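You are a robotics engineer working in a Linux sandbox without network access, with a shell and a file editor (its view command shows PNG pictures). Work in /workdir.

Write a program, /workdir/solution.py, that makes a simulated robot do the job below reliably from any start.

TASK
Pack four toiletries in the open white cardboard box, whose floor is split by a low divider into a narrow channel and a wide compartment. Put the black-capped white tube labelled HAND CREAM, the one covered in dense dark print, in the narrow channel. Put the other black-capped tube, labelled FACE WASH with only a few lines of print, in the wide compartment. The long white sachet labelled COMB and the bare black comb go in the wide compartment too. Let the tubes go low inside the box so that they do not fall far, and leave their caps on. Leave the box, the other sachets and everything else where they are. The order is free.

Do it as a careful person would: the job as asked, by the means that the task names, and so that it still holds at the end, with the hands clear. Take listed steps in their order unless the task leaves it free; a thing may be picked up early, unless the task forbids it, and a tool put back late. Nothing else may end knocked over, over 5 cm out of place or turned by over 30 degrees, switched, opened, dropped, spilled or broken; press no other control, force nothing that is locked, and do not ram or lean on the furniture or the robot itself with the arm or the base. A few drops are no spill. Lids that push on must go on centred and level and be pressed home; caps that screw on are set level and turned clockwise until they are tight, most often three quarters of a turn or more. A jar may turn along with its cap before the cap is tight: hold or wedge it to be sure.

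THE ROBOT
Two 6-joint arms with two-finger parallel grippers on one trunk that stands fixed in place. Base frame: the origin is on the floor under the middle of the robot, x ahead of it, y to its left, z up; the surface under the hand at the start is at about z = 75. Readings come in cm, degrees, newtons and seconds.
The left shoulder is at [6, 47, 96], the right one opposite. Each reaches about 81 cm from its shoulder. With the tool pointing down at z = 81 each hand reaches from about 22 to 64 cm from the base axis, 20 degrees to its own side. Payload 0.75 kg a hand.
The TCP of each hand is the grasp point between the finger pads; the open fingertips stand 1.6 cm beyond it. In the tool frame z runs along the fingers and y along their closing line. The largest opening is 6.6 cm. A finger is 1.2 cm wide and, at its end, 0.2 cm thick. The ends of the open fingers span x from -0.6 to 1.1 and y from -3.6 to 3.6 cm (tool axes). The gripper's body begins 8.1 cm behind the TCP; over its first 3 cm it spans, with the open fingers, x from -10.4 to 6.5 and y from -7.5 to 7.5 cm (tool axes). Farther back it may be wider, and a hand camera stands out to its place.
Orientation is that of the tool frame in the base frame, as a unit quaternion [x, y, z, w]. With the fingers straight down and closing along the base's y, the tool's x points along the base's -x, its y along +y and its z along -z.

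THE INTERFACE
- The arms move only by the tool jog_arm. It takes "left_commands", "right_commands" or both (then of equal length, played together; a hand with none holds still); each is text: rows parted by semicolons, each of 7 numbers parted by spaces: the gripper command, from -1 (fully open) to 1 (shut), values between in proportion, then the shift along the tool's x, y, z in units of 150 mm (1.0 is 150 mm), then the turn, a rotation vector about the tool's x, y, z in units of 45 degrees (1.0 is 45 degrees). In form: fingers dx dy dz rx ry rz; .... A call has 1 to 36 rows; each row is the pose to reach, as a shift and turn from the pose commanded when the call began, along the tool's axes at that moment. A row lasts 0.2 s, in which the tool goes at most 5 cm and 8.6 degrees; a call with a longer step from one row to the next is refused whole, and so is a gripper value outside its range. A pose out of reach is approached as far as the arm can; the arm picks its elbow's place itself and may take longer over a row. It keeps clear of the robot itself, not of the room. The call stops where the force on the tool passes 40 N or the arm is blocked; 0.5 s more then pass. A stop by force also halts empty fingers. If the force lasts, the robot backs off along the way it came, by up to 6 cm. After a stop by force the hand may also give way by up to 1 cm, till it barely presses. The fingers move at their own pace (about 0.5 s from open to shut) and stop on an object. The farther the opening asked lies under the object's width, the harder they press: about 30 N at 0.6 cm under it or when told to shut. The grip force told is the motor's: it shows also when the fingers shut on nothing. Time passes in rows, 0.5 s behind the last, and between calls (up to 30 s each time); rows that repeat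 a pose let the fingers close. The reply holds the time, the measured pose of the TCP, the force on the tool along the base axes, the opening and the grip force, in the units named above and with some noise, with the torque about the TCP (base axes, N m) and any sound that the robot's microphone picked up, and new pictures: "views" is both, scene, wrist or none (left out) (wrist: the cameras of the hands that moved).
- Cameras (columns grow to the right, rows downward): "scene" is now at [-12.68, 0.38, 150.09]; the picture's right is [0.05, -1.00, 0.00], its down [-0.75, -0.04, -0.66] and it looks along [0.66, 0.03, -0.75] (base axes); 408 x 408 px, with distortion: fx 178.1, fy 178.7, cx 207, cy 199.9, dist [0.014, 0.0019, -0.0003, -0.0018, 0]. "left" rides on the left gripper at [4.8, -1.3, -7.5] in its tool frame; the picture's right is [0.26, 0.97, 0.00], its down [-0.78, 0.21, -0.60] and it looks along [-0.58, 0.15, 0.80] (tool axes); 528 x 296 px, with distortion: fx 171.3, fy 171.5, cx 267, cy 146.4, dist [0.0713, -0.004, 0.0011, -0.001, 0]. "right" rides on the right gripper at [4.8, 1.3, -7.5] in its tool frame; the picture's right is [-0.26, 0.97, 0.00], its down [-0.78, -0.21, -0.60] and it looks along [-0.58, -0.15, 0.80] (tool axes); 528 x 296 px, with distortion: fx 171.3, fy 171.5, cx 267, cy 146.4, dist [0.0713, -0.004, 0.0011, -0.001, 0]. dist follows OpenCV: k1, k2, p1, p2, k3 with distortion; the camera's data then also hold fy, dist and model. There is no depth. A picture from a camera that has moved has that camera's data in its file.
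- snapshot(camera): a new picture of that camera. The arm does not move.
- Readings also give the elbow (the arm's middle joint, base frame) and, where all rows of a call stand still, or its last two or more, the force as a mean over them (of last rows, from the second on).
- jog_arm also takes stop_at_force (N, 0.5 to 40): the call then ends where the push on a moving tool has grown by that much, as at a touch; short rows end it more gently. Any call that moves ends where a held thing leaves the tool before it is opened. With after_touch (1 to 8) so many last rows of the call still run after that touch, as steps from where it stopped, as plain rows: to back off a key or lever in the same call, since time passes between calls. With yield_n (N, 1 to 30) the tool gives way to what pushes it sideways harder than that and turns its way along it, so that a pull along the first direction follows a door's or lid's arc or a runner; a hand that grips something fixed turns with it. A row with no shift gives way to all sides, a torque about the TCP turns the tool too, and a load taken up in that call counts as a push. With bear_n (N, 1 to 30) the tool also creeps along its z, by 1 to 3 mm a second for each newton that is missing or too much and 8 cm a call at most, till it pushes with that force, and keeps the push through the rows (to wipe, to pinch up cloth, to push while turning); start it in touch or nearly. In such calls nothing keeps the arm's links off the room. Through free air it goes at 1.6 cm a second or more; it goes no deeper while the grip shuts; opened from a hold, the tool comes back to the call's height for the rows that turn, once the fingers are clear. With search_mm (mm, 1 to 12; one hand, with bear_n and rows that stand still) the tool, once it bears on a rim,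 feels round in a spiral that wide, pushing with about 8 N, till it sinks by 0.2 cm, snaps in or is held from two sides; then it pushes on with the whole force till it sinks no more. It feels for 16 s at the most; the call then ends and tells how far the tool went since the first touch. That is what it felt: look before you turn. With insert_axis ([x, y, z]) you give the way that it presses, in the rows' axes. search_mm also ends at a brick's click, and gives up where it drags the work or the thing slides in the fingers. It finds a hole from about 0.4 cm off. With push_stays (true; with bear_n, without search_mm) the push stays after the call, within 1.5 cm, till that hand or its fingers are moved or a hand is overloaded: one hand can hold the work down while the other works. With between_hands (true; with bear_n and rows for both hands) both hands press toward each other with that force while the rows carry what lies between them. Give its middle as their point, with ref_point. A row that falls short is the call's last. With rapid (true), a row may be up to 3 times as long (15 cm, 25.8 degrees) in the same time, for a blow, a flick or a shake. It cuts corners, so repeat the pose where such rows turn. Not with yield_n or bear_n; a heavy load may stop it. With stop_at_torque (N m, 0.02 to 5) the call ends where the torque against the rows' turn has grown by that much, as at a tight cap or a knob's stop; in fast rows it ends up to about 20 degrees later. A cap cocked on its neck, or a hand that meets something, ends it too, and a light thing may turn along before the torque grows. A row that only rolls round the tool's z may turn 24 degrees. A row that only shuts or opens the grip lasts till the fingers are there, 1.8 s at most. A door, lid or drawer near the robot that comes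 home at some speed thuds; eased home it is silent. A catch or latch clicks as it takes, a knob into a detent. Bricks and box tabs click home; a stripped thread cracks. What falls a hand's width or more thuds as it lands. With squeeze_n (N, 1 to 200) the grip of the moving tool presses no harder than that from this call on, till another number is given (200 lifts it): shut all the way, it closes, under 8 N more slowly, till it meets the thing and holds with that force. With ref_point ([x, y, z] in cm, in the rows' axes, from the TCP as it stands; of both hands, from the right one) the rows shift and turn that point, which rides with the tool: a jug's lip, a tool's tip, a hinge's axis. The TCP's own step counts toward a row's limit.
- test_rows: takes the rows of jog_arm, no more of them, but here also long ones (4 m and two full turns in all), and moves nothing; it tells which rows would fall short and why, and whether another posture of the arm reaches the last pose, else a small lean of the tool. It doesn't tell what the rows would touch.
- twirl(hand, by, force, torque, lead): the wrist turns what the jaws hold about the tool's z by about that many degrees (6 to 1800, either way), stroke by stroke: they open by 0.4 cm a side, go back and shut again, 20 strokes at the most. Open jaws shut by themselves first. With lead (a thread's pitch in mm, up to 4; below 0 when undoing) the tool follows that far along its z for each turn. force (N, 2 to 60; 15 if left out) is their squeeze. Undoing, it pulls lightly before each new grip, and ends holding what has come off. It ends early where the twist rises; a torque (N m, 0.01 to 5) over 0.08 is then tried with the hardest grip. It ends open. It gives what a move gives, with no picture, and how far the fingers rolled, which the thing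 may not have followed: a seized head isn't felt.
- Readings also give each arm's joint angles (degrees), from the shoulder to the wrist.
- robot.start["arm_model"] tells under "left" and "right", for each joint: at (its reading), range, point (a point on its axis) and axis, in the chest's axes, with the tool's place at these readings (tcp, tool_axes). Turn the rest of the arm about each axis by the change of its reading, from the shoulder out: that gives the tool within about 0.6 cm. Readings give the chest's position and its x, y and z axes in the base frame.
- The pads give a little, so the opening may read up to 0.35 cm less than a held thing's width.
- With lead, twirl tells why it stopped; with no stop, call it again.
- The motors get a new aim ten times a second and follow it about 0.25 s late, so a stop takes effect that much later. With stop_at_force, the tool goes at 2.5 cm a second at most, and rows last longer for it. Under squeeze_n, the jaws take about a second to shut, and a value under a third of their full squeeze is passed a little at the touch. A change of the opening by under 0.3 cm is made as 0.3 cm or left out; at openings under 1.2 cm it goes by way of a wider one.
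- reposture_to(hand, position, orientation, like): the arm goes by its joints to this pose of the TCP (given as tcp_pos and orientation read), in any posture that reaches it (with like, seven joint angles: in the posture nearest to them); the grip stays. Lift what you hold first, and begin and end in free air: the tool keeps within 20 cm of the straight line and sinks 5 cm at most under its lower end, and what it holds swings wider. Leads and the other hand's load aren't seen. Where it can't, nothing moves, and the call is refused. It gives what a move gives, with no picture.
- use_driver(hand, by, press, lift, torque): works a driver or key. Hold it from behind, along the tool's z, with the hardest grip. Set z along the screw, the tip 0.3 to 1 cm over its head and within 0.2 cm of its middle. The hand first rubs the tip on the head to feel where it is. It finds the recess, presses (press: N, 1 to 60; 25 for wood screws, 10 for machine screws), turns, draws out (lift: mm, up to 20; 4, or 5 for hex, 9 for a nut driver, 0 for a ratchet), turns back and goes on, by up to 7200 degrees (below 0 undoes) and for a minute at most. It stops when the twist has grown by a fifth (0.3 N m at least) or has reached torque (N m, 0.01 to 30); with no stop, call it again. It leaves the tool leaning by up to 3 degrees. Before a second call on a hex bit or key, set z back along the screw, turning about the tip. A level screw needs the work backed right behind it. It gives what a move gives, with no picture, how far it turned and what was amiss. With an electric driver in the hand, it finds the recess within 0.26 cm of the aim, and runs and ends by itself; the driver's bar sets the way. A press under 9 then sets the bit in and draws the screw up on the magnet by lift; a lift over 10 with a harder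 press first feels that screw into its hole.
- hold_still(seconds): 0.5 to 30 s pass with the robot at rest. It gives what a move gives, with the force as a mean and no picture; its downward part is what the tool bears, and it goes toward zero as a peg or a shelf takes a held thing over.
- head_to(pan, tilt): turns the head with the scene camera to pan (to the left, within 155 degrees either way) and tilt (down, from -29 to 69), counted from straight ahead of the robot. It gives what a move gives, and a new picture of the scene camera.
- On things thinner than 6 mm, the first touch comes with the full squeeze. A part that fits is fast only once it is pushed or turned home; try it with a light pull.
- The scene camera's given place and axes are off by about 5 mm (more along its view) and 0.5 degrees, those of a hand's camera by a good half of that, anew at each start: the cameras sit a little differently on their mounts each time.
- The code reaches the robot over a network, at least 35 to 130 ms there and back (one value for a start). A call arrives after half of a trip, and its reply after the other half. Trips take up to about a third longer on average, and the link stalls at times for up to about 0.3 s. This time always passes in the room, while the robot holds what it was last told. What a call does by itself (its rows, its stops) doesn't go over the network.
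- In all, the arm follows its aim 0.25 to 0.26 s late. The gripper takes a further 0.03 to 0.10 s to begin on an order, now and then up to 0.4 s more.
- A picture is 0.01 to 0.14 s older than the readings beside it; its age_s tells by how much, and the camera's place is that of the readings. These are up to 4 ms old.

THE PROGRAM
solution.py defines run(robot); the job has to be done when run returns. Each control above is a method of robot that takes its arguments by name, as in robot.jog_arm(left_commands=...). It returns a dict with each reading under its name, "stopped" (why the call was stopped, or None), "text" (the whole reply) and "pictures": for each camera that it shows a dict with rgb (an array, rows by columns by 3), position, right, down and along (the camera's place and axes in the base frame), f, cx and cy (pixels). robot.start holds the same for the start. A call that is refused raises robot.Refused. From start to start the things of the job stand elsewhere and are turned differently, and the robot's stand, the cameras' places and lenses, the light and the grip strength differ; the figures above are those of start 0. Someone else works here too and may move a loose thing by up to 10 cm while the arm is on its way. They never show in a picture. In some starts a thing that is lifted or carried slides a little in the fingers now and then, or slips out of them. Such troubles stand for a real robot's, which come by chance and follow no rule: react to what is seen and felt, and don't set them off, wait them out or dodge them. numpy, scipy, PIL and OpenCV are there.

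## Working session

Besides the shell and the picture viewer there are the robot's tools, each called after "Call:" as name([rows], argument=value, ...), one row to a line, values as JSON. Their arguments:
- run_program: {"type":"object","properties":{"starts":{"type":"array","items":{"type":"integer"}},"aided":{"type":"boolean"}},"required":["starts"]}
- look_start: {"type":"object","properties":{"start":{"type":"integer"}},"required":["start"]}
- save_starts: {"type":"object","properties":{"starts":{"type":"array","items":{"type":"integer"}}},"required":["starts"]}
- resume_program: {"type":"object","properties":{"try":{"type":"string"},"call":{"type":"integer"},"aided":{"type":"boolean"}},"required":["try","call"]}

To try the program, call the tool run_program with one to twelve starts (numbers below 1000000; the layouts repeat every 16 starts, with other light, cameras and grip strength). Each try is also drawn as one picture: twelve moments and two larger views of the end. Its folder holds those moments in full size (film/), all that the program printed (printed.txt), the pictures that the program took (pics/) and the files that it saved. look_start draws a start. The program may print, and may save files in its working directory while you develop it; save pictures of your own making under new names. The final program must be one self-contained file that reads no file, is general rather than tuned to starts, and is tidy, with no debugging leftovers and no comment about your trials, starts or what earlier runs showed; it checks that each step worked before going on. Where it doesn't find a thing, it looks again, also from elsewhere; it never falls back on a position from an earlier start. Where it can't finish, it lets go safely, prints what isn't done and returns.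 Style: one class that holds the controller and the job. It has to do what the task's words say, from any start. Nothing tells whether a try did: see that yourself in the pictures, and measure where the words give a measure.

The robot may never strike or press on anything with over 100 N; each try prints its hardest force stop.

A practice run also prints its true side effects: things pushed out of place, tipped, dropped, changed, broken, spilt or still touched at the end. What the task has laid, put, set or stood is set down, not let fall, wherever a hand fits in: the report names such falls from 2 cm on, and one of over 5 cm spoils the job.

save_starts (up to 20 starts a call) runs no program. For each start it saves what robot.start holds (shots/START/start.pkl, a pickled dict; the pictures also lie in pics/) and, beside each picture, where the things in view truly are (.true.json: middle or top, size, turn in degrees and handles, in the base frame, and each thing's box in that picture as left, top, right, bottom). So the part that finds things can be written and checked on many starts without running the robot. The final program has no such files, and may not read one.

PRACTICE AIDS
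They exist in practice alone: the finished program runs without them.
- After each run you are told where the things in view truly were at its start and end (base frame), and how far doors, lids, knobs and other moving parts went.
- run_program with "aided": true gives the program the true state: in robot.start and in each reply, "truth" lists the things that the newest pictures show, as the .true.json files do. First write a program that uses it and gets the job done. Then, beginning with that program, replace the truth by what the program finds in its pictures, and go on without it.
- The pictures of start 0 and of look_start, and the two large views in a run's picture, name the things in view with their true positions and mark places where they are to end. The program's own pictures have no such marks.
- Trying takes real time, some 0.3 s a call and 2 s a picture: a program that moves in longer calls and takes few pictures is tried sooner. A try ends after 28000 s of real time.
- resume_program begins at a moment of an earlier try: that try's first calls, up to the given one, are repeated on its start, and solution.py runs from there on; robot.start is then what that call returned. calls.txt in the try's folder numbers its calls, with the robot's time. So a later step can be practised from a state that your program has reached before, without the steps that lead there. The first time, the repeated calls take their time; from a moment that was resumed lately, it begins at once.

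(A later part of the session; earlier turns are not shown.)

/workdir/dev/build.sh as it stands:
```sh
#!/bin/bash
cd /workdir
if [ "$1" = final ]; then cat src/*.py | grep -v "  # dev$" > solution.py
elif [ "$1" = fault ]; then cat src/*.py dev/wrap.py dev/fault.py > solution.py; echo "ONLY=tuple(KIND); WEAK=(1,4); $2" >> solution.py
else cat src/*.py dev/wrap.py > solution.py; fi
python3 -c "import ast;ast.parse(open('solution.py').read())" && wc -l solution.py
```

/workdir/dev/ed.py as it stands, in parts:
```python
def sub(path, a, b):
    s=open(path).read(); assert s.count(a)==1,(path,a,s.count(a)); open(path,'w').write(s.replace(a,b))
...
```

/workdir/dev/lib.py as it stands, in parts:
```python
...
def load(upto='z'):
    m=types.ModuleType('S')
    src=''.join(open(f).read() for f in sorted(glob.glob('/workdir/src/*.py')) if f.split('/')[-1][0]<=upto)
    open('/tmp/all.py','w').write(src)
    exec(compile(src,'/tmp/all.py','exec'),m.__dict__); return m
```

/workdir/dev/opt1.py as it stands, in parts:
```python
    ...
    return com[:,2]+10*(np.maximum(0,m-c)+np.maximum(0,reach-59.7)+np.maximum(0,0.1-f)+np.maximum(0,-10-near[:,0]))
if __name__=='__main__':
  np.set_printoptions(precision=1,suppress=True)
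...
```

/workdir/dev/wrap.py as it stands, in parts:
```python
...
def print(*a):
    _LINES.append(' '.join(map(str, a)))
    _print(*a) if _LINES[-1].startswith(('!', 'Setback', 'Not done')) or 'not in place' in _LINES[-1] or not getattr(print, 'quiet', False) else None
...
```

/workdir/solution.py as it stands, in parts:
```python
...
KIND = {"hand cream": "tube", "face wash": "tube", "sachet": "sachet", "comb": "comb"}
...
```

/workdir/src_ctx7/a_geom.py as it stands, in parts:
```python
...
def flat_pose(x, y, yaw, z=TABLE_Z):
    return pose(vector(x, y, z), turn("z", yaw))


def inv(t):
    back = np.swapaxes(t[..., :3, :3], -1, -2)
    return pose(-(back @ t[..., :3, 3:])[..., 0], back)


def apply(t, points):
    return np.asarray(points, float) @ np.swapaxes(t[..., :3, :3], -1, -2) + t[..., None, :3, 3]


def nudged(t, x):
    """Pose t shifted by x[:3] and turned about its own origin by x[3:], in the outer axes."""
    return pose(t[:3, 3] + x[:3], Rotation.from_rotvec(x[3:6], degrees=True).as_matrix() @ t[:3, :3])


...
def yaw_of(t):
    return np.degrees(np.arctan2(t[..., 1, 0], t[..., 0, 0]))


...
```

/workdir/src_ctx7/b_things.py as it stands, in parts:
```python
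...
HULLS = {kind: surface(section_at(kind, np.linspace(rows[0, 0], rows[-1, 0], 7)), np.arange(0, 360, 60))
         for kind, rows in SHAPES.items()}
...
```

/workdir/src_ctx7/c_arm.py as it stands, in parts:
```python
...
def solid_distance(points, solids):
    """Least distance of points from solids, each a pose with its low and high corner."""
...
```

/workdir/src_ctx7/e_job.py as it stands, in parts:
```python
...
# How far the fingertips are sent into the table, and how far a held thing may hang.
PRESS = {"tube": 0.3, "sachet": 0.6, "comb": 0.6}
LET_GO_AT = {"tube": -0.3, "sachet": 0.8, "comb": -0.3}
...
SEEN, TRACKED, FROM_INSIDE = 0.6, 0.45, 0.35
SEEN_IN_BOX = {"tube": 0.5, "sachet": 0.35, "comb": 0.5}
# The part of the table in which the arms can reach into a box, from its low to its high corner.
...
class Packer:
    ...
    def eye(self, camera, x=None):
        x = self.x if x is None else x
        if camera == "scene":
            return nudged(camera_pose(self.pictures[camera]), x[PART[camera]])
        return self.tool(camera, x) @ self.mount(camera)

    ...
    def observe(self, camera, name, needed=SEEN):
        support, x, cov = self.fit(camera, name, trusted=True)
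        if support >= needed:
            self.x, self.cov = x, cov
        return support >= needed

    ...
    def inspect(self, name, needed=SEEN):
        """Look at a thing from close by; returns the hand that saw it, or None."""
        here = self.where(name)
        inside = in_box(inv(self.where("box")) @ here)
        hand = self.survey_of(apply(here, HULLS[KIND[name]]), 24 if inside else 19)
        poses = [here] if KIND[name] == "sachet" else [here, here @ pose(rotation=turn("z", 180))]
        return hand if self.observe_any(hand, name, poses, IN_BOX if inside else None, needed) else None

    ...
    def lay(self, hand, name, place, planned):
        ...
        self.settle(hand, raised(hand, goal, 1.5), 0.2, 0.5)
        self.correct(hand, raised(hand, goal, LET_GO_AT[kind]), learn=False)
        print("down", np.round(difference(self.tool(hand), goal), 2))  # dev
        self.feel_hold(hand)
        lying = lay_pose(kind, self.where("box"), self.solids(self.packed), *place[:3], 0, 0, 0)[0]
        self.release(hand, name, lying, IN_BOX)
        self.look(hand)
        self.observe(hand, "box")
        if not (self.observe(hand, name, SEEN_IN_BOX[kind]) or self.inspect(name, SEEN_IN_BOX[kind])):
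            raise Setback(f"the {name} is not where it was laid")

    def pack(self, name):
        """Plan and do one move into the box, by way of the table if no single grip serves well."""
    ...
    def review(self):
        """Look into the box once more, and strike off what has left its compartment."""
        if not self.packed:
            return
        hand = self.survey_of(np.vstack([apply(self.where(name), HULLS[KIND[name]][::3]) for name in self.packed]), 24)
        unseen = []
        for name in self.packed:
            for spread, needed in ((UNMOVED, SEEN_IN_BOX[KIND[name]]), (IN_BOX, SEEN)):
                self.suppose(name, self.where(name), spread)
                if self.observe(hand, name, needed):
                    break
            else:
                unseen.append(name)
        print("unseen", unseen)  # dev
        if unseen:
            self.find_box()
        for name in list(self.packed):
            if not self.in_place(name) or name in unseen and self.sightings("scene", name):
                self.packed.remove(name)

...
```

```bash
cd /workdir && cat dev/ed.py dev/last.py dev/fault.py; cp -r src src_ctx7
```

```text
def sub(path, a, b):
    s=open(path).read(); assert s.count(a)==1,(path,a,s.count(a)); open(path,'w').write(s.replace(a,b))
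def span(path, a, b, new):
    s=open(path).read(); i=s.index(a); j=s.index(b,i) if b else len(s); open(path,'w').write(s[:i]+new+s[j:])
g,t,c,d,e=('/workdir/src/'+f for f in ('a_geom.py','b_things.py','c_arm.py','d_plan.py','e_job.py'))
import sys,glob,cv2,numpy as np
ims=[]
for run in sorted(glob.glob(f'/workdir/runs/{sys.argv[1]}_start*')):
    f=[f for f in sorted(glob.glob(run+'/pics/*.png')) if 'scene' not in f][-1]
    im=cv2.imread(f); im=(255*(im/255.)**.7).astype(np.uint8)[:,40:-40]
    cv2.putText(im,run.split('start')[1],(8,285),0,.8,(0,255,255),2); ims.append(im)
while len(ims)%4: ims.append(ims[0]*0)
cv2.imwrite('/workdir/pics/m.png',np.vstack([np.hstack(ims[i:i+4]) for i in range(0,len(ims),4)]))


# ================= fault injection (development only)
class _Fault(_Dev):
    def __init__(s, robot):
        super().__init__(robot)
        seed = int(robot.start['pictures']['scene']['rgb'].astype(np.int64).sum())
        s.rng = r = np.random.default_rng(seed); s.faults = {}; s.armed = None
        for name in r.permutation(list(KIND))[:COUNT]:
            if str(name) in ONLY: s.faults[str(name)] = str(r.choice(KINDS))
        _print('! faults', s.faults); _note('faults', s.faults)
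    def take(s, name, *kinds):
        if s.faults.get(name) in kinds: return s.faults.pop(name)
    def shift(s, name, lo=2, hi=10):
        for _ in range(500):
            a, l = s.rng.uniform(0, 6.28), s.rng.uniform(lo, hi)
            x = np.array([l * np.cos(a), l * np.sin(a), 0, 0, 0, s.rng.uniform(-25, 25)])
            pts = apply(nudged(s.where(name), x), HULLS[KIND[name]])
            if pts[:, 0].min() > 19 and solid_distance(pts, s.solids(s.others(name)) + [(s.where('box'), np.r_[-BOX_OUT, 0], np.r_[BOX_OUT, RIM])]) > .7: break
        _note('FAULT moved', name, np.round(x, 1)); s.base[name] = nudged(s.base[name], x)
    def pack(s, name):
        if s.take(name, 'moved'): s.shift(name)
        super().pack(name)
    def correct(s, hand, goal, learn=True):
        super().correct(hand, goal, learn)
    def lay(s, hand, name, place, cost):
        k = s.take(name, 'drop', 'slide', 'box')
        if k == 'box':
            a, l = s.rng.uniform(0, 6.28), s.rng.uniform(2, 9)
            M = s.where('box') @ flat_pose(l * np.cos(a), l * np.sin(a), s.rng.uniform(-10, 10), 0) @ inv(s.where('box'))
            _note('FAULT box', name, np.round(difference(M @ s.where('box'), s.where('box')), 1))
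            for n in ['box'] + s.packed: s.base[n] = M @ s.base[n]
        elif k: s.armed = (k, name)
        super().lay(hand, name, place, cost)
    def send(s, hand, aims, **k):
        if s.armed and len(aims) > 5 and hand in s.holder.values():
            kind, name = s.armed; s.armed = None
            cut = int(s.rng.uniform(0.1, 1.0) * len(aims)) + 1
            if not super().send(hand, aims[:cut], **k): return False
            _note('FAULT', kind, name, 'at', s.n(), np.round(s.reading(hand)[:3, 3], 1))
            if kind == 'drop':
                s.fingers[hand] = 1 - 2 * max(s.gap(hand) + .9, 3.) / OPEN; super().send(hand, [s.command[hand]] * 3)
                s.fingers[hand] = 1.; super().send(hand, [s.command[hand]] * 2)
            else:
                super().send(hand, [s.command[hand]] * int(s.rng.integers(1, 4)), squeeze_n=float(s.rng.uniform(*WEAK)))
                if not super().send(hand, [s.command[hand]] * 2, squeeze_n=SQUEEZE[KIND[name]]): return False
            return super().send(hand, aims[cut:], **k) if len(aims) > cut else True
        return super().send(hand, aims, **k)


_Dev = _Fault
```

```bash
cd /workdir && cat > dev/closings.py <<'E'
import pickle,glob,sys,numpy as np
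rows=[]
for f in sorted(glob.glob('/workdir/runs/0[23]*/log.pkl')):
    try: L=pickle.load(open(f,'rb'))['log']
    except Exception as e: continue
    for i,(n,k,r) in enumerate(L):
        if n=='jog_arm' and k.get('squeeze_n',0)>=20 and L[i-1][0]=='jog_arm' and 'squeeze_n' not in L[i-1][1]:
            h='left' if 'left_commands' in k else 'right'
            p=L[i-1][2]
            rows.append((f.split('/')[-2],i,k['squeeze_n'],p[h+'_joint angles'],np.linalg.norm(p[h+'_force']),np.linalg.norm(r[h+'_force']),bool(r['stopped']),p[h+'_force'],r[h+'_force'],r['stopped']))
rows.sort(key=lambda r:r[3][5])
print(len(rows))
for lo,hi in ((0,20),(20,30),(30,40),(40,50),(50,70),(70,120)):
    s=[r for r in rows if lo<=r[3][5]<hi]
    if s: print(lo,hi,len(s),'stops',sum(r[6] for r in s),'F before',np.round(np.percentile([r[4] for r in s],[50,90,100]),0),'after',np.round(np.percentile([r[5] for r in s],[50,90,100]),0))
for r in rows:
    if r[6]: print(r[0],r[1],r[2],r[3],r[7],r[8],r[9][:100])
E
python3 dev/closings.py
```

```text
430
0 20 30 stops 2 F before [23. 30. 34.] after [17. 22. 29.]
20 30 120 stops 6 F before [15. 22. 31.] after [15. 19. 24.]
30 40 121 stops 1 F before [14. 21. 26.] after [14. 19. 25.]
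40 50 47 stops 1 F before [14. 20. 23.] after [17. 24. 29.]
50 70 80 stops 1 F before [12. 18. 22.] after [15. 21. 28.]
70 120 32 stops 0 F before [14. 19. 21.] after [16. 22. 29.]
022_start2002 83 20 [58.9, 30.4, 0.0, 113.3, 42.9, 17.8, -75.1] [-9.2, 20.9, 23.6] [0.5, -1.4, -2.2] stopped in row 1 (left hand): the force on the tool passed its limit at 44 N (the readings are from 
032_start117 84 20 [55.3, 31.5, 0.0, 110.1, 45.4, 19.7, -69.4] [-11.3, 20.7, 18.7] [-1.4, 1.4, 1.7] stopped in row 1 (left hand): the force on the tool passed its limit at 48 N (the readings are from 
032_start114 83 20 [57.7, 31.0, 0.0, 113.2, 52.9, 20.7, -90.8] [-4.7, 13.2, 20.4] [-1.3, 0.5, -0.9] stopped in row 1 (left hand): the force on the tool passed its limit at 52 N (the readings are from 
029_start72 162 20 [54.6, 28.0, 0.0, 116.0, 41.9, 22.4, -71.1] [-2.1, 9.6, 21.0] [-0.6, -2.0, -0.9] stopped in row 1 (left hand): the force on the tool passed its limit at 47 N (the readings are from 
021_start40 86 20 [54.9, 30.4, 0.0, 112.7, 50.4, 22.6, -80.0] [-7.5, 18.1, 16.8] [-1.5, 0.2, 0.6] stopped in row 1 (left hand): the force on the tool passed its limit at 45 N (the readings are from 
030_start78 161 20 [55.4, 30.8, 0.0, 112.5, 48.0, 24.4, -88.9] [-5.8, 15.0, 15.8] [0.5, -2.0, -0.5] stopped in row 1 (left hand): the force on the tool passed its limit at 40 N (the readings are from 
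023_start48 71 20 [25.7, 24.6, 0.0, 124.7, 58.1, 25.6, -102.0] [-5.8, -11.7, 19.4] [-1.8, -3.6, 9.5] stopped in row 1 (right hand): the force on the tool passed its limit at 50 N (the readings are from
028_start59 118 27 [57.1, 31.4, 0.0, 111.6, -52.7, 28.4, 98.0] [-7.8, 7.5, 14.3] [-0.2, -1.2, -0.1] stopped in row 1 (left hand): the force on the tool passed its limit at 46 N (the readings are from 
029_start72 188 27 [58.2, 34.4, 0.0, 114.6, -79.0, 34.2, -48.6] [-11.1, 10.1, 14.5] [0.2, 0.6, 0.6] stopped in row 1 (left hand): the force on the tool passed its limit at 44 N (the readings are from 
031_start70 23 27 [60.7, 32.8, 0.0, 102.7, -1.6, 47.5, -119.7] [0.1, -2.6, 9.9] [-1.8, 4.4, -0.9] stopped in row 1 (left hand): the force on the tool passed its limit at 40 N (the readings are from 
022_start3003 68 20 [48.8, 42.9, 0.0, 82.7, -0.9, 51.8, 130.4] [-4.2, -7.8, 18.1] [-3.5, -4.0, 2.3] stopped in row 1 (right hand): the force on the tool passed its limit at 40 N (the readings are from
```

```bash
cd /workdir && python3 - <<'E'
import glob,re,numpy as np
rows={}
for f in sorted(glob.glob('runs/0[23]*/notes.txt')):
    L=open(f).read().split('\n')
    for i,l in enumerate(L):
        if l.startswith('gap '):
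            j=i-1
            while not L[j].startswith('down'): j-=1
            d=np.array(re.findall(r'-?\d+\.?\d*',L[j]),float); g=np.array(re.findall(r'-?\d+\.?\d*',l),float)
            kind='sachet' if g[1]>5 else 'comb' if g[1]<2.52 else 'tube'
            rows.setdefault(kind,[]).append(np.r_[d,g])
for k,r in rows.items():
    r=np.array(r); print(k,len(r))
    print(' down z',np.round(np.percentile(r[:,2],[0,5,25,50,75,95,100]),2))
    print(' closed z',np.round(np.percentile(r[:,10],[0,5,25,50,75,95,100]),2))
    print(' gap-width',np.round(np.percentile(r[:,6]-r[:,7]*(k!='sachet'),[0,5,25,50,75,95,100]),2))
E
grep -h "missed" runs/0[23]*/printed.txt | sort | uniq -c; grep -A6 -B3 STOP runs/032_start114/notes.txt runs/032_start117/notes.txt | cut -c1-220
```

```text
tube 200
 down z [-0.23 -0.13 -0.07 -0.02  0.04  0.14  0.29]
 closed z [-0.27 -0.14 -0.08 -0.03  0.03  0.13  0.29]
 gap-width [-3.63 -0.55 -0.5  -0.46 -0.38 -0.31 -0.27]
sachet 95
 down z [-0.03  0.09  0.15  0.19  0.24  0.33  0.47]
 closed z [0.   0.07 0.14 0.18 0.22 0.32 0.4 ]
 gap-width [0.13 0.15 0.17 0.18 0.2  0.31 0.56]
comb 135
 down z [-0.38 -0.18 -0.04  0.02  0.09  0.19  0.31]
 closed z [-0.39 -0.18 -0.04  0.01  0.08  0.17  0.28]
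 gap-width [-0.09 -0.02  0.01  0.01  0.02  0.03  0.35]
      1 Setback: the fingers missed the hand cream.
runs/032_start114/notes.txt-  [80] fit left comb sup 0.99 n 74 at [26.56  6.53 75.21] -94.9 moved 0.18 0.2  
runs/032_start114/notes.txt-  [81] settle 1 calls, goal [26.5  5.7 78.3] miss [ 0.12 -0.05  0.13 -0.06  0.05  0.01] F [1.6, -2.2, 5.5] gap 4.16 0.0
runs/032_start114/notes.txt-down [-0.08 -0.04 -0.04  0.41 -0.39 -0.22]
runs/032_start114/notes.txt:  [84] STOP stopped in row 1 (left hand): the force on the tool passed its limit at 52 N (the readings are from after the stop); the commanded pose is now the measured one [58.0, 31.0, 0.0, 11
runs/032_start114/notes.txt-gap 2.48 2.5 [-0.42 -0.1  -0.05  0.43  0.17 -0.03]
runs/032_start114/notes.txt-  [86] fit left comb sup 0.87 n 55 at [26.14  6.38 75.22] -94.5 moved 0.08 0.6  hand [-0.1  0.  -0.  -0.  -0.3 -0.5]
runs/032_start114/notes.txt-  [88] fit left comb sup 0.94 n 54 at [25.93  6.9  80.8 ] -95.0 moved 0.18 1.1  hand [ 0.2 -0.  -0.1 -0.3 -1.   0.4]
runs/032_start114/notes.txt-comb cost 1.16 [-0.3  1.5  1.8 -1.9 -4.   0. ]
runs/032_start114/notes.txt-  [90] fit left comb sup 0.85 n 53 at [58.69 12.67 93.56] -0.1 moved 0.13 0.5  hand [ 0.1  0.  -0.  -0.3  0.4 -0. ]
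runs/032_start114/notes.txt-  [90] fit left box sup 0.98 n 112 at [60.93  9.93 82.5 ] -2.0 moved 0.15 0.2  
--
runs/032_start117/notes.txt-  [80] fit left comb sup 0.99 n 80 at [28.2   5.87 75.21] -88.8 moved 0.24 0.2  
runs/032_start117/notes.txt-  [82] settle 2 calls, goal [28.2  5.3 78.3] miss [-0.07  0.1  -0.12  0.09  0.1   0.09] F [6.9, -10.4, -5.6] gap 3.91 0.0
runs/032_start117/notes.txt-down [ 0.11 -0.07  0.07  0.14 -0.67 -0.03]
runs/032_start117/notes.txt:  [85] STOP stopped in row 1 (left hand): the force on the tool passed its limit at 48 N (the readings are from after the stop); the commanded pose is now the measured one [55.8, 31.4, 0.0, 11
runs/032_start117/notes.txt-gap 2.51 2.5 [-0.22 -0.22  0.11  0.5  -0.54 -0.06]
runs/032_start117/notes.txt-  [87] fit left comb sup 0.89 n 56 at [28.03  5.67 75.34] -89.2 moved 0.03 0.4  hand [-0.   0.  -0.   0.  -0.2  0.4]
runs/032_start117/notes.txt-  [89] fit left comb sup 0.96 n 56 at [28.12  5.89 81.01] -89.2 moved 0.21 0.8  hand [ 0.2 -0.  -0.1 -0.4 -0.6  0.3]
runs/032_start117/notes.txt-comb cost 1.61 [ -0.3   0.9   1.2  -1.3 -16.9   0. ]
runs/032_start117/notes.txt-  [91] fit left comb sup 0.96 n 55 at [59.12  7.63 93.46] -1.0 moved 0.07 0.2  hand [ 0.  -0.  -0.   0.1  0.1  0.1]
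runs/032_start117/notes.txt-  [91] fit left box sup 0.93 n 147 at [61.27  5.42 82.5 ] -2.3 moved 0.25 0.4  
```

```bash
cd /workdir && python3 - <<'E'
import sys; sys.path.insert(0,'dev')
from ed import *
sub(e,'PRESS = {"tube": 0.3, "sachet": 0.6, "comb": 0.6}','PRESS = {"tube": 0.3, "sachet": 0.6, "comb": 0.42}')
sub(e,'SEEN_IN_BOX = {"tube": 0.5, "sachet": 0.35, "comb": 0.5}','SEEN_IN_BOX = {"hand cream": 0.5, "face wash": 0.35, "sachet": 0.3, "comb": 0.5}')
sub(e,'if not (self.observe(hand, name, SEEN_IN_BOX[kind]) or self.inspect(name, SEEN_IN_BOX[kind])):','if not (self.observe(hand, name, SEEN_IN_BOX[name]) or self.inspect(name, SEEN_IN_BOX[name])):')
sub(e,'SEEN_IN_BOX[KIND[name]]','SEEN_IN_BOX[name]')
E
grep -n SEEN_IN_BOX src/e_job.py; dev/build.sh && timeout 550 python3 dev/fake.py | tail -3; dev/build.sh fault "COUNT=4; KINDS=('moved','drop','slide','box'); WEAK=(2,6)"; tail -1 solution.py
```

```text
29:SEEN_IN_BOX = {"hand cream": 0.5, "face wash": 0.35, "sachet": 0.3, "comb": 0.5}
576:        return name == "sachet" or self.observe(hand, name, SEEN_IN_BOX["comb"])
634:        if not (self.observe(hand, name, SEEN_IN_BOX[name]) or self.inspect(name, SEEN_IN_BOX[name])):
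701:            for spread, needed in ((UNMOVED, SEEN_IN_BOX[name]), (IN_BOX, SEEN)):
1668 solution.py
121 calls
1720 solution.py
ONLY=tuple(KIND); WEAK=(1,4); COUNT=4; KINDS=('moved','drop','slide','box'); WEAK=(2,6)
```

Call:
run_program(starts=[130,132,133,134,135,137,138,140], aided=true)

```text
start 130: the program ran to its end; ended at 390 s after 186 calls; force stops 1, the hardest at 51 N; side effects: none; picture: runs/033_start130/film.png
truly, at the start (base frame, cm): hand cream tube middle [32.0, 25.0, 75.9], turned -90.0 degrees; face wash tube middle [42.0, 14.1, 75.9], turned -92.0 degrees; comb sachet middle [37.0, 3.0, 75.5], turned 0.0 degrees; comb middle [49.1, -19.7, 75.2], turned 71.0 degrees; tube cap middle [26.8, 25.0, 76.3], turned -90.0 degrees; tube cap middle [47.2, 13.9, 76.3], turned -92.0 degrees; white box middle [61.3, 10.0, 82.5], turned -93.0 degrees
truly, at the end (base frame, cm): hand cream tube middle [59.0, 20.1, 76.3], turned 91.0 degrees; narrow box compartment top [61.7, 20.2, 75.3], turned -93.0 degrees; face wash tube middle [62.9, 6.8, 76.4], turned -138.0 degrees; wide box compartment top [61.1, 7.1, 75.3], turned -93.0 degrees; comb sachet middle [58.3, 9.7, 76.0]; comb middle [61.3, 11.4, 76.1], turned 86.0 degrees
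! faults {'sachet': 'drop', 'face wash': 'moved', 'comb': 'drop', 'hand cream': 'slide'}
Setback: the hand cream slipped out.
Setback: the sachet slipped out.
Setback: the comb slipped out.
Setback: the face wash is not where it was.

start 132: the program ran to its end; ended at 340 s after 172 calls; force stops 0; side effects: none; picture: runs/033_start132/film.png
truly, at the start (base frame, cm): hand cream tube middle [27.0, 25.0, 75.9], turned -90.0 degrees; narrow box compartment top [56.7, 19.9, 75.3], turned -93.0 degrees; face wash tube middle [37.0, 14.1, 75.9], turned -92.0 degrees; wide box compartment top [56.1, 6.8, 75.3], turned -93.0 degrees; comb sachet middle [32.0, 3.0, 75.5], turned 0.0 degrees; comb middle [31.6, -20.7, 75.2], turned 69.0 degrees; tube cap middle [21.8, 25.0, 76.3], turned -90.0 degrees; tube cap middle [42.2, 13.9, 76.3], turned -92.0 degrees; white box middle [56.3, 10.0, 82.5], turned -93.0 degrees
truly, at the end (base frame, cm): hand cream tube middle [53.1, 19.7, 76.3], turned -89.0 degrees; narrow box compartment top [56.5, 19.7, 75.3], turned -92.0 degrees; face wash tube middle [54.0, 6.2, 76.7], turned 179.0 degrees; wide box compartment top [56.0, 6.6, 75.3], turned -92.0 degrees; comb sachet middle [56.2, 8.4, 75.7]; comb middle [54.9, 11.0, 76.1], turned -94.0 degrees; tube cap middle [48.0, 19.7, 76.7], turned -89.0 degrees
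! faults {'sachet': 'drop', 'comb': 'drop', 'face wash': 'slide', 'hand cream': 'box'}
Setback: the sachet slipped out.
Setback: the comb slipped out.

start 133: the program ran to its end; ended at 345 s after 159 calls; force stops 0; side effects: none; picture: runs/033_start133/film.png
truly, at the start (base frame, cm): hand cream tube middle [32.0, 20.0, 75.9], turned -90.0 degrees; face wash tube middle [42.0, 9.1, 75.9], turned -92.0 degrees; comb sachet middle [37.0, -2.0, 75.5], turned 0.0 degrees; comb middle [38.7, -24.7, 75.2], turned -54.0 degrees; tube cap middle [26.8, 20.0, 76.3], turned -90.0 degrees; tube cap middle [47.2, 8.9, 76.3], turned -92.0 degrees; white box middle [61.2, 5.0, 82.5], turned -93.0 degrees
truly, at the end (base frame, cm): hand cream tube middle [59.0, 15.1, 76.3], turned -87.0 degrees; narrow box compartment top [61.8, 15.0, 75.3], turned -92.0 degrees; face wash tube middle [58.9, 8.0, 76.4], turned 86.0 degrees; wide box compartment top [61.2, 1.9, 75.3], turned -92.0 degrees; comb sachet middle [61.9, 4.3, 75.8]; comb middle [60.7, 5.8, 76.3], turned -89.0 degrees
! faults {'hand cream': 'box', 'comb': 'moved', 'face wash': 'moved', 'sachet': 'drop'}
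Setback: the sachet slipped out.
Setback: the comb is not where it was.
Setback: the face wash is not where it was.

start 134: the program ran to its end; ended at 268 s after 144 calls; force stops 0; side effects: none; picture: runs/033_start134/film.png
truly, at the start (base frame, cm): hand cream tube middle [27.0, 10.0, 75.9], turned -90.0 degrees; face wash tube middle [37.0, -0.9, 75.9], turned -92.0 degrees; comb sachet middle [32.0, -12.0, 75.5], turned 0.0 degrees; comb middle [41.4, -27.5, 75.2], turned 108.0 degrees; tube cap middle [21.8, 10.0, 76.3], turned -90.0 degrees; tube cap middle [42.2, -1.1, 76.3], turned -92.0 degrees; white box middle [56.2, -5.0, 82.5], turned -93.0 degrees
truly, at the end (base frame, cm): hand cream tube middle [54.9, 5.4, 76.3], turned -90.0 degrees; face wash tube middle [57.3, -8.2, 76.5], turned -55.0 degrees; comb sachet middle [55.7, -10.9, 75.7]; comb middle [57.0, -2.5, 75.6], turned 89.0 degrees
! faults {'hand cream': 'box', 'face wash': 'slide', 'comb': 'slide', 'sachet': 'moved'}
Setback: the sachet is not where it was.

start 135: the program ran to its end; ended at 319 s after 163 calls; force stops 0; side effects: none; picture: runs/033_start135/film.png
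truly, at the start (base frame, cm): hand cream tube middle [27.0, 20.0, 75.9], turned -90.0 degrees; narrow box compartment top [56.7, 14.9, 75.3], turned -93.0 degrees; face wash tube middle [37.0, 9.1, 75.9], turned -92.0 degrees; wide box compartment top [56.1, 1.8, 75.3], turned -93.0 degrees; comb sachet middle [32.0, -2.0, 75.5], turned 0.0 degrees; comb middle [37.0, -18.7, 75.2], turned 59.0 degrees; tube cap middle [21.8, 20.0, 76.3], turned -90.0 degrees; tube cap middle [42.2, 8.9, 76.3], turned -92.0 degrees; white box middle [56.2, 5.0, 82.5], turned -93.0 degrees
truly, at the end (base frame, cm): hand cream tube middle [61.3, 14.8, 76.3], turned -96.0 degrees; narrow box compartment top [56.8, 14.7, 75.3], turned -93.0 degrees; face wash tube middle [56.7, 6.1, 76.8], turned 85.0 degrees; wide box compartment top [56.2, 1.6, 75.3], turned -93.0 degrees; comb sachet middle [57.1, 5.1, 75.7]; comb middle [55.9, 2.2, 76.0], turned -88.0 degrees
! faults {'comb': 'slide', 'face wash': 'drop', 'sachet': 'moved', 'hand cream': 'slide'}
Setback: the hand cream slipped out.
Setback: the sachet is not where it was.
Setback: the face wash slipped out.

start 137: the program ran to its end; ended at 436 s after 170 calls; force stops 0; side effects: none; picture: runs/033_start137/film.png
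truly, at the start (base frame, cm): hand cream tube middle [27.0, 15.0, 75.9], turned -90.0 degrees; face wash tube middle [37.0, 4.1, 75.9], turned -92.0 degrees; comb sachet middle [32.0, -7.0, 75.5], turned 0.0 degrees; comb middle [39.0, -29.4, 75.2], turned 29.0 degrees; tube cap middle [21.8, 15.0, 76.3], turned -90.0 degrees; tube cap middle [42.2, 3.9, 76.3], turned -92.0 degrees; white box middle [56.2, 0.0, 82.5], turned -93.0 degrees
truly, at the end (base frame, cm): hand cream tube middle [54.9, 9.7, 76.3], turned -89.0 degrees; narrow box compartment top [56.7, 9.8, 75.3], turned -93.0 degrees; face wash tube middle [38.8, 0.5, 75.9], turned -3.0 degrees; wide box compartment top [56.1, -3.3, 75.3], turned -93.0 degrees; comb sachet middle [53.0, -8.6, 76.5]; comb middle [56.0, 2.0, 75.6], turned -89.0 degrees
! faults {'comb': 'box', 'hand cream': 'slide', 'sachet': 'drop', 'face wash': 'drop'}
Setback: the sachet slipped out.
Setback: the comb does not sit well in the fingers.
Setback: the face wash slipped out.
Setback: no hand gets at the face wash.
Setback: no hand gets at the face wash.
Setback: no hand gets at the face wash.
Setback: no hand gets at the face wash.
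Setback: no hand gets at the face wash.
Setback: no hand gets at the face wash.
Setback: no hand gets at the face wash.
Setback: no hand gets at the face wash.
Setback: no hand gets at the face wash.
Setback: no hand gets at the face wash.
Setback: no hand gets at the face wash.
Not done: the face wash is not in its compartment.

start 138: the program ran to its end; ended at 303 s after 140 calls; force stops 0; side effects: none; picture: runs/033_start138/film.png
truly, at the start (base frame, cm): hand cream tube middle [27.0, 15.0, 75.9], turned -90.0 degrees; face wash tube middle [37.0, 4.1, 75.9], turned -92.0 degrees; comb sachet middle [32.0, -7.0, 75.5], turned 0.0 degrees; comb middle [31.1, -26.8, 75.2], turned -40.0 degrees; tube cap middle [21.8, 15.0, 76.3], turned -90.0 degrees; tube cap middle [42.2, 3.9, 76.3], turned -92.0 degrees; white box middle [56.2, 0.0, 82.5], turned -93.0 degrees
truly, at the end (base frame, cm): face wash tube middle [56.4, -3.3, 76.7], turned -11.0 degrees; comb sachet middle [56.8, -6.1, 75.7]; comb middle [56.2, -0.2, 75.6], turned -103.0 degrees
! faults {'face wash': 'moved', 'sachet': 'box', 'hand cream': 'drop', 'comb': 'box'}
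Setback: the hand cream slipped out.
Setback: the face wash is not where it was.

start 140: the program ran to its end; ended at 325 s after 157 calls; force stops 0; side effects: none; picture: runs/033_start140/film.png
truly, at the start (base frame, cm): hand cream tube middle [37.0, 30.0, 75.9], turned -90.0 degrees; face wash tube middle [47.0, 19.1, 75.9], turned -92.0 degrees; comb sachet middle [42.0, 8.0, 75.5], turned 0.0 degrees; comb middle [45.3, -14.4, 75.2], turned 170.0 degrees; tube cap middle [31.8, 30.0, 76.3], turned -90.0 degrees; tube cap middle [52.2, 18.9, 76.3], turned -92.0 degrees
truly, at the end (base frame, cm): hand cream tube middle [64.4, 25.1, 76.3], turned -86.0 degrees; narrow box compartment top [66.7, 25.0, 75.3], turned -93.0 degrees; face wash tube middle [63.6, 11.5, 76.3], turned 109.0 degrees; wide box compartment top [66.1, 11.8, 75.3], turned -93.0 degrees; comb sachet middle [66.4, 15.3, 75.7]; comb middle [66.0, 16.4, 76.3], turned -88.0 degrees
! faults {'face wash': 'box', 'comb': 'box', 'hand cream': 'moved', 'sachet': 'moved'}
Setback: the sachet is not where it was.
Setback: the face wash does not sit well in the fingers.
```

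```bash
cd /workdir && cat > dev/moves.py <<'E'
import pickle,glob,numpy as np
n=0
for f in sorted(glob.glob('/workdir/runs/0*/log.pkl')):
    try: L=pickle.load(open(f,'rb'))
    except Exception: continue
    L=L['log'] if isinstance(L,dict) else L
    try:
        if 'truth' not in L[0][2]: continue
    except Exception: continue
    n+=1
    last={}; near={}
    for i,(nm,k,r) in enumerate(L):
        for name,(j,c) in last.items():
            for h in ('left','right'):
                if h+'_tcp_pos' in r and np.linalg.norm(np.subtract(r[h+'_tcp_pos'],c))<(22 if 'box' in name else 12): near[name]=True
        seen=set()
        if not r.get('pictures'): continue
        names=[t['name'] for t in r.get('truth',[])]
        for t in r.get('truth',[]):
            name=t['name']
            if names.count(name)>1 or 'centre' not in t or 'cap' in name: continue
            c=np.array(t['centre'])
            if name in last and np.linalg.norm(c-last[name][1])>1.0 and not near.get(name):
                print(f.split('/')[-2],name,last[name][0],i,np.round(last[name][1],1),np.round(c,1))
            last[name]=(i,c)
print(n,'aided runs')
E
python3 dev/moves.py
```

```text
023_start50 battery pack 113 128 [101.8  10.7  78.2] [86.8 10.8 76.4]
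023_start50 battery pack 128 130 [86.8 10.8 76.4] [101.8  10.7  78.2]
029_start72 battery pack 177 196 [96.8 10.7 78.2] [81.8 10.8 76.4]
029_start72 battery pack 196 199 [81.8 10.8 76.4] [96.8 10.7 78.2]
030_start72 battery pack 188 264 [81.8 10.8 76.4] [96.8 10.7 78.2]
030_start78 battery pack 179 196 [101.8  15.7  78.2] [86.8 15.8 76.4]
030_start78 battery pack 200 203 [86.8 15.8 76.4] [101.8  15.7  78.2]
030_start92 battery pack 109 125 [106.8  15.7  78.2] [91.8 15.8 76.4]
030_start92 battery pack 129 131 [91.8 15.8 76.4] [106.8  15.7  78.2]
031_start70 battery pack 85 201 [96.8 -4.3 78.2] [81.8 -4.2 76.4]
031_start72 bluish dental kit sachet 7 43 [82.2  8.8 78.9] [84.1  7.7 78.9]
031_start72 plain dental kit sachet 7 43 [88.2 18.4 77.3] [91.5 17.3 77.5]
031_start78 bluish dental kit sachet 126 142 [87.2 13.8 78.9] [88.6 14.  78.6]
031_start78 plain dental kit sachet 124 142 [93.2 23.4 77.3] [94.3 23.8 77.3]
033_start135 battery pack 52 75 [81.8  5.8 76.4] [96.8  5.7 78.2]
84 aided runs
```

```bash
cd /workdir && python3 dev/last.py 033; grep -h -B2 -A1 STOP runs/033_start130/notes.txt | cut -c1-250; python3 dev/closings.py | head -8
```

```text
hand cream cost 2.34 [ -2.1  10.1   1.  -21.9  20.7   0. ]
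FAULT slide hand cream at 22 [ 43.4  23.7 107.8]
  [25] STOP stopped in row 1 (left hand): the held thing left the tool; the commanded pose is now the measured one [41.1, 7.8, 0.0, 80.0, -21.1, 81.3, 40.0] 
Setback: the hand cream slipped out.
--
  [140] settle 1 calls, goal [30.4  8.1 78.3] miss [ 0.    0.09  0.54  0.77 -0.13  0.44] F [-8.0, 11.5, 6.3] gap 4.01 0.0
down [ 0.14  0.04  0.12  1.06 -0.69  0.01]
  [143] STOP stopped in row 1 (left hand): the force on the tool passed its limit at 51 N (the readings are from after the stop); the commanded pose is now the measured one [54.2, 30.5, 0.0, 112.5, 37.2, 18.6, -68.6] 
gap 2.5 2.5 [-0.12 -0.18  0.09  1.06 -0.6  -0.35]
478
0 20 34 stops 3 F before [23. 30. 34.] after [17. 21. 29.]
20 30 131 stops 6 F before [14. 22. 31.] after [15. 19. 24.]
30 40 135 stops 1 F before [14. 20. 26.] after [14. 18. 25.]
40 50 54 stops 1 F before [14. 21. 23.] after [17. 24. 29.]
50 70 90 stops 1 F before [12. 18. 25.] after [15. 21. 28.]
70 120 34 stops 0 F before [14. 19. 21.] after [16. 21. 29.]
022_start2002 83 20 [58.9, 30.4, 0.0, 113.3, 42.9, 17.8, -75.1] [-9.2, 20.9, 23.6] [0.5, -1.4, -2.2] stopped in row 1 (left hand): the force on the tool passed its limit at 44 N (the readings are from 
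```

View /workdir/pics/m.png

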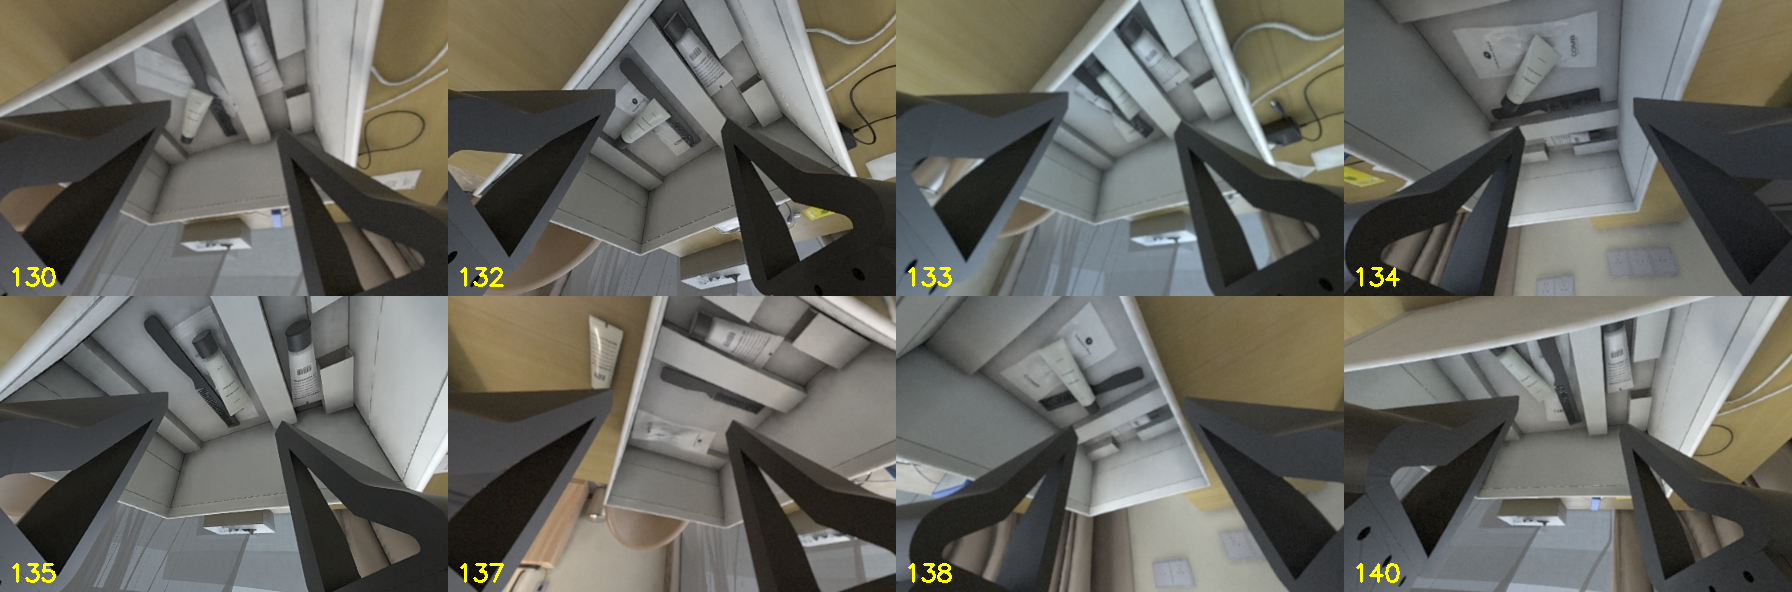

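```bash
cd /workdir && cat dev/mv.py | head -50; sed -n 1,40p dev/fake.py
```

```text
import pickle,sys,numpy as np
mine={'hand cream tube','face wash tube','comb','comb sachet','tube cap'}
names=set()
for run in sys.argv[1:]:
    L=pickle.load(open(f'{run}/log.pkl','rb'))['log']; last={}; out=[]
    for i,(n,k,r) in enumerate(L):
        T=r.get('truth',[]); cnt={}
        for t in T: cnt[t['name']]=cnt.get(t['name'],0)+1
        for t in T:
            nm=t['name']; names.add(nm)
            if nm in mine or cnt[nm]>1 or 'centre' not in t: continue
            c=np.array(t['centre'])
            if nm in last and np.linalg.norm(c-last[nm][0])>.6: out.append(f'{nm}[{last[nm][1]}-{i}]{np.round(c-last[nm][0],1).tolist()}')
            last[nm]=(c,i)
    if out: print(run[5:],out[:6])
print(names)
# kinematic stand-in to catch plain bugs before a real run
import sys,pickle; sys.path.insert(0,'/workdir')
import numpy as np, solution as S
from scipy.spatial.transform import Rotation as R
log=pickle.load(open('/workdir/runs/006_start17/log.pkl','rb'))
class Fake:
    class Refused(Exception): pass
    def __init__(s):
        s.start=log[0][1]; s.T={h:S.pose(s.start[h+'_tcp_pos'],R.from_quat(s.start[h+'_orientation']).as_matrix()) for h in S.SIDE}
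        s.M={h:S.inv(s.T[h])@S.camera_pose(s.start['pictures'][h]) for h in S.SIDE}; s.g={h:6.6 for h in S.SIDE}; s.n=0; s.last=3.
    def rep(s,pics={}):
        r={'stopped':None,'text':'','pictures':pics}; s.n+=1
        for h,T in s.T.items():
            r.update({h+'_tcp_pos':T[:3,3].round(2),h+'_orientation':R.from_matrix(T[:3,:3]).as_quat(),h+'_joint angles':np.insert(S.joints(h,T),2,0),h+'_finger_gap':s.g[h],h+'_force':0,h+'_grasp_force':0})
        return r
    def reposture_to(s,hand,position,orientation,like): s.T[hand]=S.pose(position,R.from_quat(orientation).as_matrix()); return s.rep()
    def head_to(s,**k): return s.rep(log[2][-1]['pictures'])
    def snapshot(s,camera): return {'pictures':log[2][-1]['pictures']}
    def jog_arm(s,views=None,squeeze_n=None,**k):
        pics={}
        for key,t in k.items():
            h=key.split('_')[0]; rows=np.array([r.split() for r in t.split(';')],float); assert len(rows)<=36
            P=S.pose(rows[:,1:4]*15,R.from_rotvec(rows[:,4:]*45,degrees=True).as_matrix()); last=np.eye(4)
            for p in P:
                d=S.difference(p,last); last=p; assert np.linalg.norm(d[:3])<5 and np.linalg.norm(d[3:])<8.6,d
            s.T[h]=s.T[h]@P[-1]; s.g[h]=(1-rows[-1,0])*3.3
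            if rows[-1,0]==1: s.g[h]={27:3.2,20:2.4,28:.2}.get(squeeze_n,s.last)
            s.last=s.g[h]
            if views:
                C=s.T[h]@s.M[h]; pics[h]={**s.start['pictures'][h],'position':C[:3,3],'right':C[:3,0],'down':C[:3,1],'along':C[:3,2]}
        return s.rep(pics)
reg=S.register
S.register=lambda p,m,tc,sig,*a,**k: reg(p,m,tc,sig,*a,**k) if p['rgb'].shape[0]==408 else (reg(p,m,tc,sig,*a,**k)[0]*0,np.eye(len(sig))*4,0.9)
S.Packer.check_hold=lambda *a:True
_sb=S.Packer.shows_black; S.Packer.shows_black=lambda *a:(_sb(*a),True)[1]
import os; os.makedirs('/tmp/fake',exist_ok=True); os.chdir('/tmp/fake')
f=Fake(); S.run(f); print(f.n,'calls')
```

```bash
cd /workdir && cat > dev/reach.py <<'E'
# offline: which moved things can the planner still get at?
import sys,types,numpy as np
src=''.join(l for f in ('a_geom','b_things','c_arm','d_plan','e_job') for l in open(f'/workdir/src/{f}.py') if not l.rstrip().endswith('# dev'))
S=types.ModuleType('S'); exec(src,S.__dict__)
BOXES=[(56.2,5),(56.2,10),(56.2,10),(56.2,10),(61.3,10),(61.3,0),(61.3,5),(56.2,-5),(56.2,0),(66.2,15),(61.3,15)]
def case(seed,wild=False):
    r=np.random.default_rng(seed); bx,by=BOXES[r.integers(len(BOXES))]
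    P={'box':S.flat_pose(bx,by,-3),'hand cream':S.flat_pose(bx-29.2,by+15,0),'sachet':S.flat_pose(bx-24.2,by-7,90),
       'comb':S.flat_pose(bx-r.uniform(12,25),by-r.uniform(22,31),r.uniform(0,360)),'face wash':S.flat_pose(bx-19.2,by+4.1,178)}
    order=list(S.COMPARTMENT); name=order[seed%4]
    for n in order[:seed%4]: del P[n]
    sol=[(P[n],S.HULLS[S.KIND[n]].min(0),S.HULLS[S.KIND[n]].max(0)) for n in P if n not in('box',name)]
    while True:
        a,l=r.uniform(0,6.28),r.uniform(3,10)
        T=S.nudged(P[name],np.array([l*np.cos(a),l*np.sin(a),0,0,0,r.uniform(-180,180) if wild else r.uniform(-25,25)]))
        pts=S.apply(T,S.HULLS[S.KIND[name]])
        if pts[:,0].min()>19 and S.solid_distance(pts,sol+[(P['box'],*S.BOX_SOLID)])>.3: break
    P[name]=T
    return name,P
class Stub(S.Packer):
    def __init__(s,P):
        s.base=dict(P); s.holder={}; s.x=np.zeros(60); s.packed=[]; s.acts=[]; s.cov=np.eye(60); s.misses=dict.fromkeys(S.KIND,0)
    def pick(s,h,n,g): s.acts.append('pick '+h)
    def put_down(s,*a): s.acts.append('relay')
    def lay(s,h,n,p,c): s.acts.append('lay %.1f'%c)
if __name__=='__main__':
    for seed in range(int(sys.argv[1]),int(sys.argv[2])):
        name,P=case(seed,len(sys.argv)>3); s=Stub(P); L=S.inv(P['box'])@P[name]
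        try: s.pack(name); out=s.acts
        except S.Setback as e: out='FAIL'
        print(seed,name,np.round(P[name][:2,3],1),'local',np.round(L[:2,3],1),round(S.yaw_of(L)),out,flush=True)
E
export OMP_NUM_THREADS=1 OPENBLAS_NUM_THREADS=1; (timeout 560 python3 dev/reach.py 0 60 > /tmp/r1.txt &  timeout 560 python3 dev/reach.py 60 120 > /tmp/r2.txt; wait); cat /tmp/r1.txt /tmp/r2.txt | wc -l; cat /tmp/r1.txt /tmp/r2.txt | grep -E "FAIL|lay ([4-9]|1[0-9])\."; cat /tmp/r[12].txt | grep -c relay
```

```text
120
16 hand cream [29.8 12.8] local [-32.1  11.2] 22 ['pick left', 'lay 8.4']
64 hand cream [34.4 12.2] local [-27.5  10.8] 27 ['pick left', 'lay 7.3']
68 hand cream [39.9 13.8] local [-22.1  12.6] -15 ['pick left', 'relay', 'pick left', 'lay 8.1']
88 hand cream [30.1 11.7] local [-31.8  10.1] -13 ['pick left', 'lay 8.6']
100 hand cream [34.1 13.8] local [-22.8  12.6] 18 ['pick left', 'lay 4.1']
113 sachet [22.3  5.5] local [-33.6  -6.2] 93 ['pick left', 'lay 12.6']
22
```

```bash
cd /workdir && export OMP_NUM_THREADS=1 OPENBLAS_NUM_THREADS=1; (timeout 560 python3 dev/reach.py 200 270 w > /tmp/r1.txt &  timeout 560 python3 dev/reach.py 270 340 w > /tmp/r2.txt; wait); cat /tmp/r1.txt /tmp/r2.txt | wc -l; cat /tmp/r1.txt /tmp/r2.txt | grep -E "FAIL|lay ([4-9]|1[0-9])\."; cat /tmp/r[12].txt | grep -c relay; grep -h -E "^hand cream (left|right|cost)|^relay" runs/032_start115/notes.txt runs/032_start131/notes.txt
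```

```text
140
236 hand cream [26.3 19.2] local [-36.   17.4] -137 ['pick left', 'lay 8.7']
248 hand cream [26.7 12.1] local [-35.2  10.2] -51 ['pick left', 'lay 8.3']
257 sachet [37.1 -8.7] local [-18.6  -9.7] -90 FAIL
268 hand cream [32.7  4.4] local [-24.    8.1] 23 ['pick right', 'lay 4.1']
296 hand cream [22.  22.6] local [-35.1  15.8] 100 FAIL
324 hand cream [32.5  9.8] local [-29.2   8.3] 40 ['pick left', 'lay 8.1']
331 face wash [40.4  9. ] local [-15.7  -1.8] -71 FAIL
339 face wash [39.6 15.7] local [-17.2   9.8] 89 ['pick left', 'lay 8.9']
21
hand cream left 7.15 [ 3.4 -0.1  0. ] [ -0.3  10.   -0.3 -52.5  17.6   0. ]
hand cream cost 6.85 [ -0.4  10.    0.3 -52.2  17.    0. ]
hand cream cost 6.82 [ -0.4  10.    0.5 -51.7  16.8   0. ]
hand cream cost 6.82 [ -0.4  10.    0.5 -51.9  16.9   0. ]
hand cream left 9.5 [ 3.4 36.1  1. ] [ -3.3   9.9   0.9 -56.3   2.    0.5]
relay left left 8.143903715731916 4.685074569475174e-08 [-1.3  0.   0. ] [28.22692059 -0.00793654] 67.77632878344507
hand cream cost 7.59 [ -1.2  10.1  -0.3 -59.2   3.7   0. ]
hand cream cost 7.59 [ -1.2  10.1  -0.3 -59.2   3.7   0. ]
hand cream cost 7.6 [ -1.2  10.1  -0.3 -59.2   3.7   0. ]
```

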